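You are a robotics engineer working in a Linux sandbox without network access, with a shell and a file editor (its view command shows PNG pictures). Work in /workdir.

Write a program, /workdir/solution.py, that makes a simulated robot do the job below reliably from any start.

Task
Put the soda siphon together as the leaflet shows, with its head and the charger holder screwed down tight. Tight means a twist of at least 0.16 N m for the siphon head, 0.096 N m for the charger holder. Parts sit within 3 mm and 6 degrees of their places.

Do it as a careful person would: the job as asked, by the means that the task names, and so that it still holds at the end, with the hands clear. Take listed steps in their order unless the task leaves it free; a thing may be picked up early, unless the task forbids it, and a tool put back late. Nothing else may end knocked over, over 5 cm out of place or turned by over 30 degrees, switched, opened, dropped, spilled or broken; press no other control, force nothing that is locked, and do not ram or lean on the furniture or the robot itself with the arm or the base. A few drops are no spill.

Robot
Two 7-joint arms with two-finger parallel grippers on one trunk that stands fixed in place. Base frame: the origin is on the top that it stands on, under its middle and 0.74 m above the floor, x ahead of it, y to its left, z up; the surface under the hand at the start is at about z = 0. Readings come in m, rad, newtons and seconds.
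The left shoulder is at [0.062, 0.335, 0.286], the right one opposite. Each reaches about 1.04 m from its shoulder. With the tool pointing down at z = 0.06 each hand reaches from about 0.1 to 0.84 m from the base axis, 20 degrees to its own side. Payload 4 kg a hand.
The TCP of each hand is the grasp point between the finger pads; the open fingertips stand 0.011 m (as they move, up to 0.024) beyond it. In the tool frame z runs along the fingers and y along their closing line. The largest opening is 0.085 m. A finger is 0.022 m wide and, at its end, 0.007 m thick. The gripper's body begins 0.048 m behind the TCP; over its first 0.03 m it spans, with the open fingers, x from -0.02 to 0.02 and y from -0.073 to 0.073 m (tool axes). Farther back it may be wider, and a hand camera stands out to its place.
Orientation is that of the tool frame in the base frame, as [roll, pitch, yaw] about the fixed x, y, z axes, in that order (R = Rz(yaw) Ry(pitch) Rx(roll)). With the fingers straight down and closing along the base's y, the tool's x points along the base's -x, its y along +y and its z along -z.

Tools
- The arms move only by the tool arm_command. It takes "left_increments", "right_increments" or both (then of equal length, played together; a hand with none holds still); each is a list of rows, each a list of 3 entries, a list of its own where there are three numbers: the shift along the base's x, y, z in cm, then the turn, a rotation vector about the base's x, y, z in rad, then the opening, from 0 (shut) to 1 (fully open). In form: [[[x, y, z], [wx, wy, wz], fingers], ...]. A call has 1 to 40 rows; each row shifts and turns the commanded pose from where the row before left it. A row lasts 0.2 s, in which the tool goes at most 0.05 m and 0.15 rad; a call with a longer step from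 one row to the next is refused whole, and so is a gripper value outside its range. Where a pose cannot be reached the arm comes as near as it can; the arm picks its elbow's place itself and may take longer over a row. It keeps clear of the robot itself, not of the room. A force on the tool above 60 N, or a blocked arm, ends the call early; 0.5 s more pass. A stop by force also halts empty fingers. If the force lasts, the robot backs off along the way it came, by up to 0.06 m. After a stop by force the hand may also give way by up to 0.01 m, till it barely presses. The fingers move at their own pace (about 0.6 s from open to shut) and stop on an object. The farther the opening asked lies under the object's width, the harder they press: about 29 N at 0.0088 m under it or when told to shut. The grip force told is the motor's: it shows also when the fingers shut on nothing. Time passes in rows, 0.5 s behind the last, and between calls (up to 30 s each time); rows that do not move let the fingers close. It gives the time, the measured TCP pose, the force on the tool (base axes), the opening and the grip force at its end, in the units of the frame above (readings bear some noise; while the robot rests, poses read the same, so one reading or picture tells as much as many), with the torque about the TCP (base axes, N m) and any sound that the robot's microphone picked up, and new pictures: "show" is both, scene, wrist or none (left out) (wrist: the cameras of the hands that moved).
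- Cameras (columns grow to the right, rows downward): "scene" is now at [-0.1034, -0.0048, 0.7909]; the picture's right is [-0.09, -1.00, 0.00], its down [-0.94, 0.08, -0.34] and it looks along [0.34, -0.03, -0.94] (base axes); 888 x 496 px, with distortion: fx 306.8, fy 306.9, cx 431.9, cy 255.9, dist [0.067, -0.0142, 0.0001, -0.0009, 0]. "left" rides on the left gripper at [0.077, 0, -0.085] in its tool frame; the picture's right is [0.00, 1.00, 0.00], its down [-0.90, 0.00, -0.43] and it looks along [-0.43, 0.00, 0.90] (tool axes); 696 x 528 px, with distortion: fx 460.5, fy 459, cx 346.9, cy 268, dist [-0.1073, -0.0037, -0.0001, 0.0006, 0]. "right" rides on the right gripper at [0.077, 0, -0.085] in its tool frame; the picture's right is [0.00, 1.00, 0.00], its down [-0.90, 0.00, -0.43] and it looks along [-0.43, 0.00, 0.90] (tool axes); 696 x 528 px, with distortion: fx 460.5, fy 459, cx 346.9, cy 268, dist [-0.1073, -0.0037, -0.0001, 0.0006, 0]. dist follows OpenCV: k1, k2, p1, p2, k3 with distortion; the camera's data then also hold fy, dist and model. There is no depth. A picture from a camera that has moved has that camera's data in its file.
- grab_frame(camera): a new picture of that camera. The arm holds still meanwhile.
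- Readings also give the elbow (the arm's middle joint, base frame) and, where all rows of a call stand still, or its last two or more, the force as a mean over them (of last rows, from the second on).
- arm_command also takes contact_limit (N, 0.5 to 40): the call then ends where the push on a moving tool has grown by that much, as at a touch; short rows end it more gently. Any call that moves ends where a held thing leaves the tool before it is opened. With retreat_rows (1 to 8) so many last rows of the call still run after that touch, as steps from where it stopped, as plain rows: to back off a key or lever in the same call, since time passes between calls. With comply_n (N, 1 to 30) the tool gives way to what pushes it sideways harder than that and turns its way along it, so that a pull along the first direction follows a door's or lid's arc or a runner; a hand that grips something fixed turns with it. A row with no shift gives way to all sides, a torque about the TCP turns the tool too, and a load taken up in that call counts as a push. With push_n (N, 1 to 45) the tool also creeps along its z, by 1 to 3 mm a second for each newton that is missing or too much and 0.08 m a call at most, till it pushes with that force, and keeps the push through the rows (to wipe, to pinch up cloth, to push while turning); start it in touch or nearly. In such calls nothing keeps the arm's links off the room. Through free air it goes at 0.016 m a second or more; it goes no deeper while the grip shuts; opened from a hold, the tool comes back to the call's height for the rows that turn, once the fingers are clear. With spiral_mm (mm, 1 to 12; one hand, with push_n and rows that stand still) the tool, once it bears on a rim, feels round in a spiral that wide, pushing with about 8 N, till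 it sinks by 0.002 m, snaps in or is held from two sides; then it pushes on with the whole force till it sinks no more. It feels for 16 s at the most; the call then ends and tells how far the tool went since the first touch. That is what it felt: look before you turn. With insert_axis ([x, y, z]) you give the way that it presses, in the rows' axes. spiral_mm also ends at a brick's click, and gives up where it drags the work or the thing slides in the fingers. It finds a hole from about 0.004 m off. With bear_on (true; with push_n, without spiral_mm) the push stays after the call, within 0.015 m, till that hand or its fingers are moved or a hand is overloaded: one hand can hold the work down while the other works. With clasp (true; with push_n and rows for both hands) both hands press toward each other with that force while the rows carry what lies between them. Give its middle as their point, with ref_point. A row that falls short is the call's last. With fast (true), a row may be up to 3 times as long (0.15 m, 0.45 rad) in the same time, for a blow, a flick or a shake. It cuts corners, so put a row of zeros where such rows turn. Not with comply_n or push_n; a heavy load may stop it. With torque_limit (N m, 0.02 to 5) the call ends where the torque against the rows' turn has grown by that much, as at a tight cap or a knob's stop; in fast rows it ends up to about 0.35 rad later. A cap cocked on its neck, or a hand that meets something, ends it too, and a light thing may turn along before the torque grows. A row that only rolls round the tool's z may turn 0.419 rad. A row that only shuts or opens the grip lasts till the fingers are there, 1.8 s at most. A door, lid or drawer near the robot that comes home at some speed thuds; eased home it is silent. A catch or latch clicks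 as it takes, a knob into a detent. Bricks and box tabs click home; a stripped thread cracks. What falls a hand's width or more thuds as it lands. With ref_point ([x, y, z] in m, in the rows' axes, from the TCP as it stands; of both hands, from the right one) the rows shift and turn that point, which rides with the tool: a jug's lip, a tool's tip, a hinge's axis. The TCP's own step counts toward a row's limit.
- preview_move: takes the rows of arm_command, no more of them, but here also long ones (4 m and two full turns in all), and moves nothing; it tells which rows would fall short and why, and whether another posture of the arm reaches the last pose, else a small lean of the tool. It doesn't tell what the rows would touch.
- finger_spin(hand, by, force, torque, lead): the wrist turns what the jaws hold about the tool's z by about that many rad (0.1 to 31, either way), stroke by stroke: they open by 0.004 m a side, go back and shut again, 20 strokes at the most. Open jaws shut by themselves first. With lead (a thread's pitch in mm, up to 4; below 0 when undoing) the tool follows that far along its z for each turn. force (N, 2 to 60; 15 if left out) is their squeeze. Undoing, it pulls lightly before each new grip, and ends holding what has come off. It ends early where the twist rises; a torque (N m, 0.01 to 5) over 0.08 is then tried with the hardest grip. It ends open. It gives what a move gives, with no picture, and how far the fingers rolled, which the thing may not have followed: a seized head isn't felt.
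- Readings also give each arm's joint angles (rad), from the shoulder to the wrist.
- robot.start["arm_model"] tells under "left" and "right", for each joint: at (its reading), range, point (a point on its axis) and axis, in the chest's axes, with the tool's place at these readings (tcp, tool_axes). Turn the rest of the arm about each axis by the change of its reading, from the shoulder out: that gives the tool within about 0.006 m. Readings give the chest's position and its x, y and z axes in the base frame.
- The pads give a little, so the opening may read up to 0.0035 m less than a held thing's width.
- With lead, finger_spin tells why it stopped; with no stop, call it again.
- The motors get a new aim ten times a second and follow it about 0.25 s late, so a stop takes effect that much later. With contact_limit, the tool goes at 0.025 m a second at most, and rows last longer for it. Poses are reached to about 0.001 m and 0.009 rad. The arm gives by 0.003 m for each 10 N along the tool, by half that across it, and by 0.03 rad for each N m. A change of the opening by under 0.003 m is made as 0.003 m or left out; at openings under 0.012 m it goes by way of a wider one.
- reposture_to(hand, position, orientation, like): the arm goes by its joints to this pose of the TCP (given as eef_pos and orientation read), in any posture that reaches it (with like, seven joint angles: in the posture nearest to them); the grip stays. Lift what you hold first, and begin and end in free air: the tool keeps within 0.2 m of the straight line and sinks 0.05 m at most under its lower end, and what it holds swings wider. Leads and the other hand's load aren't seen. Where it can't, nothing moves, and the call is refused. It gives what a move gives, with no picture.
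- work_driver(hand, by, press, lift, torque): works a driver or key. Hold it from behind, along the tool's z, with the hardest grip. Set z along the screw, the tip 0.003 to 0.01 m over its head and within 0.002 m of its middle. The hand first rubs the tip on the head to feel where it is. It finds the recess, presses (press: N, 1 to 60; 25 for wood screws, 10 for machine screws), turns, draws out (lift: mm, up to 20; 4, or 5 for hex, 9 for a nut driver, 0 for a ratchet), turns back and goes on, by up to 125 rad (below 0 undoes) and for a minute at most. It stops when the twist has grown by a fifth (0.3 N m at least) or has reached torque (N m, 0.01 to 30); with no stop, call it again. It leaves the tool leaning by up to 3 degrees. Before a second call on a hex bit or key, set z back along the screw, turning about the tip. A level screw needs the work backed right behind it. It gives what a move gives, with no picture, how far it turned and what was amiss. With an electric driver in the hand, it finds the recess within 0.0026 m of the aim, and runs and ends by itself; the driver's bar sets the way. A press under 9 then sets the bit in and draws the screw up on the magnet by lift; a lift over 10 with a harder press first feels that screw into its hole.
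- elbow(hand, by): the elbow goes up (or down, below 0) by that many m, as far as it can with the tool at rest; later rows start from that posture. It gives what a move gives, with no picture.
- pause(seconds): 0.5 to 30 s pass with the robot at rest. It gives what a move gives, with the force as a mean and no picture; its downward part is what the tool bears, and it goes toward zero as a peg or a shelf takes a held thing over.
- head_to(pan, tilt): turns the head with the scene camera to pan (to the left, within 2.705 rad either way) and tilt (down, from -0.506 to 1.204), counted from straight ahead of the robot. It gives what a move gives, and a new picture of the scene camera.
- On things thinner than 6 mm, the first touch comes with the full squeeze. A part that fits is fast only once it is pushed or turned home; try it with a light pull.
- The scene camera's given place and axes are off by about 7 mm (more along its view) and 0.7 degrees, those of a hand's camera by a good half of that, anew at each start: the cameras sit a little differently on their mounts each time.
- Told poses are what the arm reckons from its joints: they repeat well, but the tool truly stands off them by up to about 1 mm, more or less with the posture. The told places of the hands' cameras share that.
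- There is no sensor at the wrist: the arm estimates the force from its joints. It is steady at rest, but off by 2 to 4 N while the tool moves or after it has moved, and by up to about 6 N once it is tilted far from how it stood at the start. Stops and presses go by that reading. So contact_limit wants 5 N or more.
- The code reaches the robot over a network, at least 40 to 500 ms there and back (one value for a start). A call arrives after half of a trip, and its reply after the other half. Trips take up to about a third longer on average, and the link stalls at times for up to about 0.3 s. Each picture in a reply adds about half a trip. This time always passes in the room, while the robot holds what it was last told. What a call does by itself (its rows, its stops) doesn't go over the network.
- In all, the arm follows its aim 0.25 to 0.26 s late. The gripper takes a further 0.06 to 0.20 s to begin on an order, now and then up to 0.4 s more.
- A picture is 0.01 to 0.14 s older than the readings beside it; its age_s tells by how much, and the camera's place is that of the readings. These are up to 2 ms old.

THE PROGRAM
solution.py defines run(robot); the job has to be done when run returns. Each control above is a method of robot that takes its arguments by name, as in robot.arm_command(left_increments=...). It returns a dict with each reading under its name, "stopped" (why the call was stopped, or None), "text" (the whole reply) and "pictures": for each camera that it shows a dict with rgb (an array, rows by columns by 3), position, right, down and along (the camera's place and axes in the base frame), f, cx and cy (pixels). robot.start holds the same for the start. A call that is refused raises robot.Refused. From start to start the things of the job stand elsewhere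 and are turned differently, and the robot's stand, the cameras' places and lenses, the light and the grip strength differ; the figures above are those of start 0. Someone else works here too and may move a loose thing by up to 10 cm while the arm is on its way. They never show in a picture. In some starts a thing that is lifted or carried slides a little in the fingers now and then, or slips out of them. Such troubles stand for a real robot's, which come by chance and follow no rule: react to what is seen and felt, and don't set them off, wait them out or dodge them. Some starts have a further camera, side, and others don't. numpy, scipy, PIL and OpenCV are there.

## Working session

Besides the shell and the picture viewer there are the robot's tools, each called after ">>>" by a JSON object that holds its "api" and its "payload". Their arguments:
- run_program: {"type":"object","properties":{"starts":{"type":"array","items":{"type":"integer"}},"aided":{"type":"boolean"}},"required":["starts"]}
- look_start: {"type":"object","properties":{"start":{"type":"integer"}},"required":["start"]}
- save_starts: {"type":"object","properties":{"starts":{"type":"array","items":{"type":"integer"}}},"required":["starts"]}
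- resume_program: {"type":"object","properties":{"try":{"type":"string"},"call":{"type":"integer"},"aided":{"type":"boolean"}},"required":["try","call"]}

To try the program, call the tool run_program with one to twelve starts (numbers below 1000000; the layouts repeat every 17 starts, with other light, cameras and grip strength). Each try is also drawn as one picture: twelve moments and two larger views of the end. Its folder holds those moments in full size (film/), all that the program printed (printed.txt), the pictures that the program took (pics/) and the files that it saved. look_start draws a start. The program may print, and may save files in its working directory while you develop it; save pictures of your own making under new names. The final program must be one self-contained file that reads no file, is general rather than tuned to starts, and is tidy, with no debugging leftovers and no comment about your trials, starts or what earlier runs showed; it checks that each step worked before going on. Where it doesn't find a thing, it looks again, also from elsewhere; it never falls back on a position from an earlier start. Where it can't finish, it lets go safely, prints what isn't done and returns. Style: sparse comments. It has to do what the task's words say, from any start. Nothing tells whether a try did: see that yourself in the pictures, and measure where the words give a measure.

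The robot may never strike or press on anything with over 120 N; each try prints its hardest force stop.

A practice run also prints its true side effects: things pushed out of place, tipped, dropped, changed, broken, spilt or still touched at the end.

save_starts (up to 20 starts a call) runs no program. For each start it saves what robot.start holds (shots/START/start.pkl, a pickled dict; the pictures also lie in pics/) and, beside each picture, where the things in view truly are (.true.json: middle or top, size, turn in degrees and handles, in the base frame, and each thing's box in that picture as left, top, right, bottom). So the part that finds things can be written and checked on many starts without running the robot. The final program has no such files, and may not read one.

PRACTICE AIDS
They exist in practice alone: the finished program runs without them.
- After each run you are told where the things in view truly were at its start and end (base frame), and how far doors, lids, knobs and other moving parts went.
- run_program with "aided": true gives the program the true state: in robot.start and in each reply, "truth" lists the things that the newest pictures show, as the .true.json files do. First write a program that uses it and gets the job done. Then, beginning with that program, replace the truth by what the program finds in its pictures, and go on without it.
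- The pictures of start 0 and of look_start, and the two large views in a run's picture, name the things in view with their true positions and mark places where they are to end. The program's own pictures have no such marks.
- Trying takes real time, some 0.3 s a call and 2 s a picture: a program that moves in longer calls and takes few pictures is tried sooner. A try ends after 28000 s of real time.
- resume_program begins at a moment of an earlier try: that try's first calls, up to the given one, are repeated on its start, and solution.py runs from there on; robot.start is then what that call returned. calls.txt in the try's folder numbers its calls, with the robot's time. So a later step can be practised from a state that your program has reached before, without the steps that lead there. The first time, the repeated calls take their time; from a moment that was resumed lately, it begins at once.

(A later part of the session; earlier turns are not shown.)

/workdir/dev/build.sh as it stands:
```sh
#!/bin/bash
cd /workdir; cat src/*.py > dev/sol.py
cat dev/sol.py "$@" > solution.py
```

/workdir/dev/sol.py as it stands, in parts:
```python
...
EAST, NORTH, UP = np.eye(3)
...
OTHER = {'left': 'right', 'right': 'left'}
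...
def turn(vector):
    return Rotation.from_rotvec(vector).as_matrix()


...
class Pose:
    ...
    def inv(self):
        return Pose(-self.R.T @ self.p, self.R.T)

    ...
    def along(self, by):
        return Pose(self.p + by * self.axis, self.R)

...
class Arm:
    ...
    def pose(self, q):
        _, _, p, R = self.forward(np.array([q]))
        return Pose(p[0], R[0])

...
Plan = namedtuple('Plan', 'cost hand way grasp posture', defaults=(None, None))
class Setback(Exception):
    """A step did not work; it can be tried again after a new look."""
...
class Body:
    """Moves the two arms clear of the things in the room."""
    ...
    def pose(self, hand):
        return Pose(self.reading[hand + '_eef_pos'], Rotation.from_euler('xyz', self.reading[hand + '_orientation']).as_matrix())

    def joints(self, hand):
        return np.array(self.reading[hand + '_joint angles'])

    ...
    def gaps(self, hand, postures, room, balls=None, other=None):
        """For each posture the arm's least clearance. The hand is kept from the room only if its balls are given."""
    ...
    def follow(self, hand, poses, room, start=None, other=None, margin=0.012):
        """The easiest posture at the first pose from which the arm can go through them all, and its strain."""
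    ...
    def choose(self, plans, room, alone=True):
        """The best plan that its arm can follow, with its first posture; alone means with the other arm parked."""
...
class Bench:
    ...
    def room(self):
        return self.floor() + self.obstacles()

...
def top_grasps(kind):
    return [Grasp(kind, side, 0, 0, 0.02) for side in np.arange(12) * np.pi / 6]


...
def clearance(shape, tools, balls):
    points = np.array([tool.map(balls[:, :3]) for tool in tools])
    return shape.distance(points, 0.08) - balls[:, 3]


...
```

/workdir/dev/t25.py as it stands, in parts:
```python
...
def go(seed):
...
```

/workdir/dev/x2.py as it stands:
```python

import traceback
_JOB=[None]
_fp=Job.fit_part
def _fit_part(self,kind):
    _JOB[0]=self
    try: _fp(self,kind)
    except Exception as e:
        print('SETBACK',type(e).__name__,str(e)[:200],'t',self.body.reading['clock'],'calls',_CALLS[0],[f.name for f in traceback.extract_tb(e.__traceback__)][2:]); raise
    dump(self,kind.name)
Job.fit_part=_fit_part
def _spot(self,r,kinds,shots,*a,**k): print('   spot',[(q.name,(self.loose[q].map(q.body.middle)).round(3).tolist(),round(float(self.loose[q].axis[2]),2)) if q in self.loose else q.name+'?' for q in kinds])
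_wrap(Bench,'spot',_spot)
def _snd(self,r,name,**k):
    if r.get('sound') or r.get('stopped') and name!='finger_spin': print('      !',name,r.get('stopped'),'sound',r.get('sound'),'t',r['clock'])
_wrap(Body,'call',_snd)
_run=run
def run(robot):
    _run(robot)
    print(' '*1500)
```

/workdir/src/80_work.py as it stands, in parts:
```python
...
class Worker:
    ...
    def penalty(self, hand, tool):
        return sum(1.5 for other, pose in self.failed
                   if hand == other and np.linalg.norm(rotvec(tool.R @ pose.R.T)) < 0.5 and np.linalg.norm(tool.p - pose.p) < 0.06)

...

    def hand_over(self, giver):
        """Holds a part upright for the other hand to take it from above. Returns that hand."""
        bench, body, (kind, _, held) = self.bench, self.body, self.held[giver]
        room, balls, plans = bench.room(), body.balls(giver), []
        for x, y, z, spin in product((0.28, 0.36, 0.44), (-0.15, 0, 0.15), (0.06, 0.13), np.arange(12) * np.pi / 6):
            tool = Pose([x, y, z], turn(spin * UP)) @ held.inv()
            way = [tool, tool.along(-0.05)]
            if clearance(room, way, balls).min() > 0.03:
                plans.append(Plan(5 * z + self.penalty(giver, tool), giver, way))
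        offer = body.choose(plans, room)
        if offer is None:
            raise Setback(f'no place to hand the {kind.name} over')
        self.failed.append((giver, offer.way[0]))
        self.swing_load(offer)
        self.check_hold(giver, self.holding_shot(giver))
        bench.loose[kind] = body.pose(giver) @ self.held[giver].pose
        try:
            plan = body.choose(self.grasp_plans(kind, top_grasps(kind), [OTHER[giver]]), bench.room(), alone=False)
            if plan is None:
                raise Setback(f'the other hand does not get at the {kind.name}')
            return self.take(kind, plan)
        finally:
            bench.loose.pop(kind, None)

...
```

```bash
cd /workdir; for s in 141 142 143 144; do echo == $s; grep -E "LEAFLET|LAID|lay failed|FORCED|SETBACK|  reach (tube|charger|head|holder)|held (tube|charger|head|holder)|  ! |spot" runs/031_start$s/printed.txt | grep -v "^   spot \[('bottle'" | cut -c1-150 | grep -v "torque against"; done
```

```text
== 141
LEAFLET [ 0.638 -0.51   0.   ]
  reach tube left lean 0.0 spare 0.02 cost 0.3 t 261.8
   held tube sup 0.85 moved 0.4 lean 0.1 w 0.0175 19.8
LAID tube
   spot [('tube', [0.395, -0.186, 0.018], 0.04)]
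  reach tube right lean 75.0 spare 0.02 cost 2.3 t 307.2
   held tube sup 0.85 moved 0.3 lean 75.2 w 0.01 26.6
   held tube sup 0.71 moved 1.9 lean 75.6 w 0.01 27.0
SETBACK Setback the other hand does not get at the tube t 337.9 calls 174 ['seat', 'hand_over']
   held tube sup 0.73 moved 6.4 lean 81.0 w 0.01 26.9
SETBACK Setback the other hand does not get at the tube t 341.8 calls 177 ['seat', 'hand_over']
   held tube sup 0.81 moved 5.1 lean 75.9 w 0.01 26.9
  reach tube left lean 0.0 spare 0.02 cost 0.8 t 356.3
   held tube sup 0.79 moved 0.5 lean -0.4 w 0.0179 19.1
FORCED head ('Pinch', (0, np.float64(0.078)), 0.016)
  reach head right lean 90.0 spare 0.02 cost 8.1 t 484.8
   held head sup 0.68 moved 0.5 lean -102.8 w 0.0772 21.9
   held head sup 0.57 moved 0.1 lean -109.9 w 0.0772 21.8
SETBACK Setback the head needs another grip t 522.7 calls 280 ['seat']
  reach head right lean 60.0 spare 0.02 cost 2.5 t 522.7
   held head sup 0.57 moved 2.3 lean 58.4 w 0.0264 23.4
  reach head left lean 0.0 spare 0.02 cost 0.5 t 616.4
  reach head left lean 0.0 spare 0.022 cost 0.5 t 752.3
      ! arm_command stopped in row 6 (left hand): the torque grew by the amount asked; the commanded pose is now the measured one sound None t 768.4
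      ! arm_command stopped in row 3 (left hand): the torque grew by the amount asked; the commanded pose is now the measured one sound None t 773.7
  reach charger right lean 0.0 spare 0.02 cost 0.5 t 802.4
   held charger sup 0.73 moved 1.6 lean 0.1 w 0.0172 19.5
LAID charger
   spot ['charger?']
   spot ['charger?']
   spot ['charger?']
   spot [('charger', [0.391, -0.17, 0.019], 0.05)]
FORCED charger ('Pinch', (0, np.float64(0.065)), 0.01)
  reach charger right lean -90.0 spare 0.02 cost 7.9 t 863.8
   held charger sup 0.66 moved 1.0 lean -168.9 w 0.0647 25.8
   held charger sup 0.67 moved 0.5 lean -180.0 w 0.0647 26.6
SETBACK Setback the charger needs another grip t 897.3 calls 422 ['seat']
  reach charger right lean 60.0 spare 0.02 cost 3.6 t 897.3
   held charger sup 0.65 moved 2.0 lean 58.9 w 0.0172 18.1
FORCED holder ('Pinch', (0, np.float64(0.062)), 0.016)
  reach holder right lean 90.0 spare 0.02 cost 7.9 t 963.3
   held holder sup 0.64 moved 2.1 lean 149.1 w 0.062 26.5
   held holder sup 0.64 moved 0.2 lean 154.2 w 0.062 26.1
      ! arm_command stopped in row 7 (right hand): the force on the tool changed by as much as was asked; the commanded pose now lies on the row's lin
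SETBACK Setback the holder needs another grip t 1004.2 calls 479 ['seat']
  reach holder right lean 60.0 spare 0.02 cost 3.1 t 1004.2
   held holder sup 0.66 moved 0.4 lean 58.8 w 0.036 23.7
  reach holder left lean 0.0 spare 0.02 cost 0.5 t 1095.8
== 142
LEAFLET [ 0.58  -0.391  0.   ]
  reach tube left lean 0.0 spare 0.02 cost 0.3 t 171.8
   held tube sup 0.80 moved 1.3 lean -0.7 w 0.018 31.0
      ! arm_command stopped in row 5 (left hand): the held thing left the tool; the commanded pose is now the measured one sound None t 192.8
lay failed the left hand stopped: stopped in row 5 (left hand): the held thing left the tool; the commanded pose is now the measured one
   spot [('tube', [0.378, -0.047, 0.017], 0.01)]
  reach tube left lean 75.0 spare 0.02 cost 2.3 t 202.6
SETBACK Setback no room at the tube t 209.4 calls 136 ['pick', 'take', 'g', 'reach']
  reach tube left lean -75.0 spare 0.02 cost 2.4 t 209.4
   held tube sup 0.71 moved 5.0 lean -77.0 w 0.01 43.8
   held tube sup 0.79 moved 3.2 lean -75.8 w 0.01 44.6
  reach tube right lean 0.0 spare 0.02 cost 0.9 t 247.2
   held tube sup 0.74 moved 0.8 lean -0.0 w 0.018 35.1
FORCED head ('Pinch', (0, np.float64(0.078)), 0.016)
  reach head right lean 90.0 spare 0.02 cost 7.8 t 354.4
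   held head sup 0.61 moved 1.2 lean -138.3 w 0.0776 44.0
      ! arm_command stopped in row 9 (right hand): the held thing left the tool; the commanded pose is now the measured one sound None t 380.0
SETBACK Setback the right hand stopped: stopped in row 9 (right hand): the held thing left the tool; the commanded pose is now the measured one t 380.
   spot [('head', [0.254, -0.2, 0.035], -0.0)]
  reach head left lean 60.0 spare 0.02 cost 2.9 t 391.9
   held head sup 0.69 moved 0.8 lean 59.6 w 0.0264 37.6
  reach head right lean 0.0 spare 0.02 cost 0.5 t 467.2
  reach head right lean 0.0 spare 0.022 cost 0.4 t 609.7
      ! arm_command stopped in row 3 (right hand): the torque grew by the amount asked; the commanded pose is now the measured one sound None t 624.0
      ! arm_command stopped in row 6 (right hand): the torque grew by the amount asked; the commanded pose is now the measured one sound None t 629.6
  reach charger right lean 0.0 spare 0.02 cost 0.8 t 653.5
   held charger sup 0.72 moved 1.4 lean -0.3 w 0.0176 29.4
LAID charger
   spot [('charger', [0.434, -0.134, 0.018], -0.0)]
FORCED charger ('Pinch', (0, np.float64(0.065)), 0.01)
  reach charger right lean 90.0 spare 0.02 cost 8.2 t 689.5
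   held charger sup 0.61 moved 1.7 lean 169.6 w 0.0648 42.9
   held charger sup 0.62 moved 1.7 lean -122.7 w 0.0648 43.1
SETBACK Setback the charger needs another grip t 720.0 calls 375 ['seat']
  reach charger right lean 45.0 spare 0.02 cost 3.6 t 720.0
   held charger sup 0.61 moved 1.3 lean 45.4 w 0.0176 32.6
FORCED holder ('Pinch', (0, np.float64(0.062)), 0.016)
  reach holder right lean -90.0 spare 0.02 cost 8.6 t 779.7
   held holder sup 0.55 moved 1.5 lean 11.2 w 0.0624 36.8
   held holder sup 0.61 moved 1.7 lean 78.9 w 0.0624 36.6
      ! arm_command stopped in row 7 (right hand): the force on the tool changed by as much as was asked; the commanded pose now lies on the row's lin
SETBACK Setback the holder needs another grip t 814.6 calls 433 ['seat']
  reach holder right lean 45.0 spare 0.02 cost 2.5 t 814.6
   held holder sup 0.62 moved 1.3 lean 44.6 w 0.0356 36.8
      ! reposture_to stopped (right hand): the held thing left the tool; the commanded pose is now the measured one sound None t 839.2
SETBACK Setback stopped (right hand): the held thing left the tool; the commanded pose is now the measured one t 839.2 calls 446 ['seat', 'bring', 'sw
   spot [('holder', [0.434, -0.269, 0.041], 1.0)]
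  reach holder right lean 0.0 spare 0.02 cost 0.5 t 846.1
   held holder sup 0.63 moved 0.9 lean -0.4 w 0.0356 37.7
  reach holder right lean 0.0 spare 0.02 cost 0.1 t 900.7
== 143
LEAFLET [ 0.636 -0.256  0.   ]
   spot [('collar', [0.274, 0.37, 0.015], 1.0)]
SETBACK Setback the collar is not where it was t 120.5 calls 65 ['pick', 'take', 'g', 'reach', 'look_at', 'forget']
   spot [('collar', [0.312, 0.353, 0.015], 1.0)]
SETBACK Setback the collar is not where it was t 133.4 calls 68 ['pick', 'take', 'g', 'reach', 'look_at', 'forget']
  reach tube left lean 0.0 spare 0.02 cost 0.7 t 239.4
   held tube sup 0.79 moved 3.2 lean 1.1 w 0.0176 17.9
LAID tube
   spot [('tube', [0.39, 0.19, 0.018], 0.05)]
  reach tube left lean 75.0 spare 0.02 cost 2.6 t 284.7
   held tube sup 0.81 moved 2.2 lean 73.9 w 0.0104 23.9
   held tube sup 0.82 moved 4.5 lean 71.4 w 0.0104 24.1
SETBACK Setback the other hand does not get at the tube t 309.2 calls 184 ['seat', 'hand_over']
   held tube sup 0.83 moved 0.8 lean 71.5 w 0.0104 24.2
SETBACK Setback the other hand does not get at the tube t 312.2 calls 187 ['seat', 'hand_over']
   held tube sup 0.83 moved 1.1 lean 71.0 w 0.0104 24.1
  reach tube right lean 0.0 spare 0.02 cost 1.4 t 316.0
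   held tube sup 0.78 moved 0.8 lean -0.1 w 0.0176 18.0
FORCED head ('Pinch', (0, np.float64(0.078)), 0.016)
  reach head right lean -90.0 spare 0.02 cost 7.7 t 427.8
   held head sup 0.53 moved 0.9 lean -153.1 w 0.0772 23.9
   held head sup 0.46 moved 0.1 lean -164.3 w 0.0772 24.0
SETBACK Setback the head needs another grip t 458.3 calls 289 ['seat']
  reach head right lean 60.0 spare 0.02 cost 2.6 t 458.3
   held head sup 0.51 moved 1.0 lean 60.2 w 0.0268 21.0
  reach head left lean 0.0 spare 0.02 cost 0.3 t 531.6
  reach head left lean 0.0 spare 0.022 cost 0.4 t 661.1
      ! arm_command stopped in row 23 (left hand): the torque grew by the amount asked; the commanded pose is now the measured one sound None t 677.5
      ! arm_command stopped in row 3 (left hand): the torque grew by the amount asked; the commanded pose is now the measured one sound None t 681.5
  reach charger right lean 0.0 spare 0.02 cost 0.5 t 707.3
   held charger sup 0.73 moved 1.1 lean -0.1 w 0.0176 19.2
LAID charger
   spot [('charger', [0.445, -0.131, 0.018], -0.01)]
FORCED charger ('Pinch', (0, np.float64(0.065)), 0.01)
  reach charger right lean -90.0 spare 0.02 cost 7.9 t 743.5
   held charger sup 0.65 moved 1.5 lean -60.6 w 0.0648 23.7
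   held charger sup 0.68 moved 0.4 lean -66.0 w 0.0652 23.7
SETBACK Setback the charger needs another grip t 771.1 calls 419 ['seat']
  reach charger right lean 60.0 spare 0.02 cost 3.6 t 771.1
   held charger sup 0.71 moved 1.7 lean 58.9 w 0.0168 19.4
FORCED holder ('Grasp', (np.float64(0.006), np.float64(0.024)), np.float64(0.012240000000000003))
  reach holder left lean 60.0 spare 0.02 cost 4.3 t 827.8
   held holder sup 0.76 moved 0.9 lean 60.6 w 0.0352 23.6
   held holder sup 0.70 moved 1.1 lean 59.2 w 0.0348 23.8
      ! arm_command stopped in row 7 (left hand): the force on the tool changed by as much as was asked; the commanded pose now lies on the row's line
SETBACK Setback the holder needs another grip t 868.8 calls 476 ['seat']
  reach holder left lean 60.0 spare 0.02 cost 3.5 t 868.8
   held holder sup 0.66 moved 1.0 lean 58.8 w 0.036 20.9
  reach holder left lean 0.0 spare 0.02 cost 0.6 t 933.1
== 144
LEAFLET [ 0.579 -0.403  0.   ]
  reach tube left lean 0.0 spare 0.02 cost 0.6 t 203.0
   held tube sup 0.82 moved 0.8 lean -0.5 w 0.0176 33.4
LAID tube
   spot [('tube', [0.355, 0.19, 0.017], 0.07)]
  reach tube left lean 75.0 spare 0.02 cost 2.2 t 240.5
   held tube sup 0.86 moved 11.5 lean 70.2 w 0.0099 44.7
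   held tube sup 0.80 moved 1.7 lean 71.6 w 0.0099 44.7
  reach tube right lean 0.0 spare 0.02 cost 0.7 t 269.7
   held tube sup 0.84 moved 1.5 lean 0.8 w 0.018 33.4
FORCED head ('Pinch', (0, np.float64(0.078)), 0.01)
  reach head left lean 90.0 spare 0.02 cost 9.7 t 371.9
   held head sup 0.73 moved 1.4 lean -40.1 w 0.0777 36.3
   held head sup 0.72 moved 0.2 lean 147.3 w 0.0777 35.7
SETBACK Setback the head needs another grip t 415.7 calls 272 ['seat']
  reach head right lean 60.0 spare 0.02 cost 2.8 t 415.7
   held head sup 0.57 moved 1.3 lean 59.9 w 0.0268 40.0
  reach head right lean 0.0 spare 0.02 cost 0.5 t 499.2
  reach head right lean 0.0 spare 0.022 cost 0.6 t 629.3
      ! arm_command stopped in row 5 (right hand): the torque grew by the amount asked; the commanded pose is now the measured one sound None t 647.0
      ! arm_command stopped in row 3 (right hand): the torque grew by the amount asked; the commanded pose is now the measured one sound None t 651.6
  reach charger right lean 0.0 spare 0.02 cost 0.6 t 676.6
   held charger sup 0.64 moved 1.2 lean -0.2 w 0.0172 35.0
LAID charger
   spot [('charger', [0.301, -0.107, 0.018], 0.02)]
FORCED charger ('Pinch', (0, np.float64(0.065)), 0.01)
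  reach charger right lean 90.0 spare 0.02 cost 8.3 t 712.0
   held charger sup 0.76 moved 0.2 lean -54.6 w 0.0649 40.2
   held charger sup 0.75 moved 0.2 lean -76.9 w 0.0649 39.3
      ! arm_command stopped in row 7 (right hand): the force on the tool changed by as much as was asked; the commanded pose now lies on the row's lin
SETBACK Setback the charger needs another grip t 743.0 calls 399 ['seat']
  reach charger right lean 60.0 spare 0.02 cost 3.1 t 743.0
      ! arm_command stopped in row 2 (right hand): the held thing left the tool; the commanded pose is now the measured one sound None t 756.7
SETBACK Setback the right hand stopped: stopped in row 2 (right hand): the held thing left the tool; the commanded pose is now the measured one t 756.
   spot [('charger', [0.365, -0.114, 0.018], -0.0)]
  reach charger right lean 45.0 spare 0.02 cost 2.7 t 765.9
   held charger sup 0.68 moved 1.5 lean 42.8 w 0.0167 36.5
FORCED holder ('Grasp', (np.float64(0.006), np.float64(0.024)), np.float64(0.012240000000000003))
  reach holder right lean 60.0 spare 0.02 cost 3.4 t 814.9
   held holder sup 0.74 moved 1.1 lean 60.3 w 0.0356 36.0
   held holder sup 0.72 moved 0.3 lean 59.9 w 0.0356 36.0
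      ! arm_command stopped in row 7 (right hand): the force on the tool changed by as much as was asked; the commanded pose now lies on the row's lin
SETBACK Setback the holder needs another grip t 848.3 calls 478 ['seat']
  reach holder right lean 60.0 spare 0.02 cost 2.5 t 848.3
   held holder sup 0.80 moved 0.4 lean 59.3 w 0.0356 36.6
  reach holder left lean 0.0 spare 0.02 cost 0.4 t 914.7
```

```bash
cd /workdir; cat > /tmp/e.py <<'EOF'
from ed import sub
s=open('/workdir/src/80_work.py').read()
a=s.index('    def hand_over(self, giver):'); b=s.index('        self.failed.append((giver, offer.way[0]))')
new='''    def plan_offer(self, giver):
        """Plans where to hold a part upright so that the other hand gets at it from above."""
        body, room, (kind, _, held) = self.body, self.bench.room(), self.held[giver]
        balls, plans = body.balls(giver), []
        for x, y, z, spin in product((0.28, 0.36, 0.44), (-0.15, 0, 0.15), (0.06, 0.13), np.arange(12) * np.pi / 6):
            tool = Pose([x, y, z], turn(spin * UP)) @ held.inv()
            way = [tool, tool.along(-0.05)]
            if clearance(room, way, balls).min() > 0.03:
                plans.append(Plan(5 * z + self.penalty(giver, tool), giver, way))
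        while offer := body.choose(plans, room):
            ways = (grasp.way(offer.way[0] @ held) for grasp in top_grasps(kind))
            if any(body.follow(OTHER[giver], way, room, other=offer.posture, margin=0.022)[0] is not None for way in ways):
                return offer
            plans = [plan for plan in plans if plan.way is not offer.way]
        raise Setback(f'no place to hand the {kind.name} over')

    def hand_over(self, giver):
        """Has the other hand take a part over. Returns that hand."""
        bench, body, kind, offer = self.bench, self.body, self.held[giver].kind, self.plan_offer(giver)
'''
open('/workdir/src/80_work.py','w').write(s[:a]+new+s[b:])
EOF
PYTHONPATH=dev python3 /tmp/e.py; dev/build.sh dev/dbg.py dev/x2.py; cd dev; python3 -W ignore t25.py tube | cut -c1-200 | tail
```

```text
83 tube True tubeM75r put tubeM105r no clear way for the right arm no clear way for the right arm no clear way for the right arm put tubeM105r tubeG0l 108
272 tube True bottM45l put the tube is out of reach tubeM90l tubeG0r 12
Counter({('tube', True): 80}) Counter({2: 68, 4: 10, 27: 1, 10: 1}) 108
```

```bash
cd /workdir/dev; cat > t27.py <<'EOF'
from t25 import *
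_route=Body.route
def route(self,hand,goal,room):
    try: return _route(self,hand,goal,room)
    except Blocked:
        q=self.joints(hand); balls=self.balls(hand)
        print('BLOCKED',hand,'from',q.round(2),self.pose(hand).p,'to',goal.round(2),self.arm[hand].pose(goal).p,'gaps',self.gaps(hand,np.array([q,goal]),room,balls),'links',self.gaps(hand,np.array([q,goal]),room),'other',self.pose(OTHER[hand]).p,[f.name for f in traceback.extract_stack()][-6:-1]); raise
Body.route=route
for s in (132,210,324): print(*go(s))
EOF
python3 -W ignore t27.py | cut -c1-420
```

```text
BLOCKED right from [0.   0.1  0.   1.1  0.   1.9  2.31] [ 0.408 -0.329  0.509] to [-0.9  -1.27 -2.01  1.24 -0.2   1.61 -2.28] [0.12  0.083 0.134] gaps [0.082 0.022] links [0.082 0.035] other [0.408 0.328 0.509] ['t', 'take', 'reach', 'go', 'travel']
BLOCKED right from [-0.9  -1.27 -2.    1.28 -0.19  1.59 -2.27] [0.126 0.077 0.134] to [-1.29 -0.24 -1.64  1.79 -0.86  1.44 -1.35] [0.243 0.026 0.366] gaps [0.029 0.035] links [0.032 0.082] other [0.408 0.328 0.509] ['seat', 'bring', 'swing_load', 'go', 'travel']
132 holder True holdG35r no clear way for the right arm holdG35r no clear way for the right arm 72
BLOCKED left from [-0.74 -1.11 -1.91  1.46 -0.36  0.97 -2.09] [ 0.112 -0.217  0.154] to [-0.36  0.47 -0.78  2.02 -0.77  1.18 -0.92] [0.257 0.03  0.301] gaps [0.015 0.034] links [0.015 0.082] other [ 0.408 -0.329  0.509] ['seat', 'bring', 'swing_load', 'go', 'travel']
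BLOCKED left from [-0.74 -1.11 -1.91  1.46 -0.36  0.97 -2.09] [ 0.112 -0.217  0.154] to [-0.36  0.47 -0.78  2.02 -0.77  1.18 -0.92] [0.257 0.03  0.301] gaps [0.015 0.034] links [0.015 0.082] other [ 0.408 -0.329  0.509] ['seat', 'bring', 'swing_load', 'go', 'travel']
210 head True headG60l no clear way for the left arm no clear way for the left arm 30
BLOCKED right from [ 0.32  1.21 -0.49  1.29 -1.06  1.05  2.32] [0.404 0.243 0.141] to [0.   0.1  0.   1.1  0.   1.9  2.32] [ 0.408 -0.329  0.509] gaps [0.004 0.082] links [0.004 0.082] other [0.408 0.328 0.509] ['take', 'reach', 'go', 'park', 'travel']
BLOCKED right from [ 0.32  1.21 -0.49  1.29 -1.06  1.05  2.32] [0.404 0.243 0.141] to [0.   0.1  0.   1.1  0.   1.9  2.32] [ 0.408 -0.329  0.509] gaps [0.004 0.082] links [0.004 0.082] other [0.408 0.328 0.509] ['take', 'reach', 'go', 'park', 'travel']
324 sleeve True sleeG-75r put sleeG0l no clear way for the right arm sleeG0l 11
```

```bash
cd /workdir; dev/build.sh dev/dbg.py dev/x2.py; python3 -c "import solution"; python3 dev/unused.py; cp -r src src_v7; df -h /workdir | tail -1
```

```text
unused ['run']
outline {'eye'}
attrs []
undefined set()
long [(392, 136), (401, 136), (1088, 139), (1329, 144), (1480, 137), (1534, 143), (1727, 139), (1752, 144), (1997, 136), (2015, 136)]
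/dev/vda        252G  3.1G   79G   4% /
```

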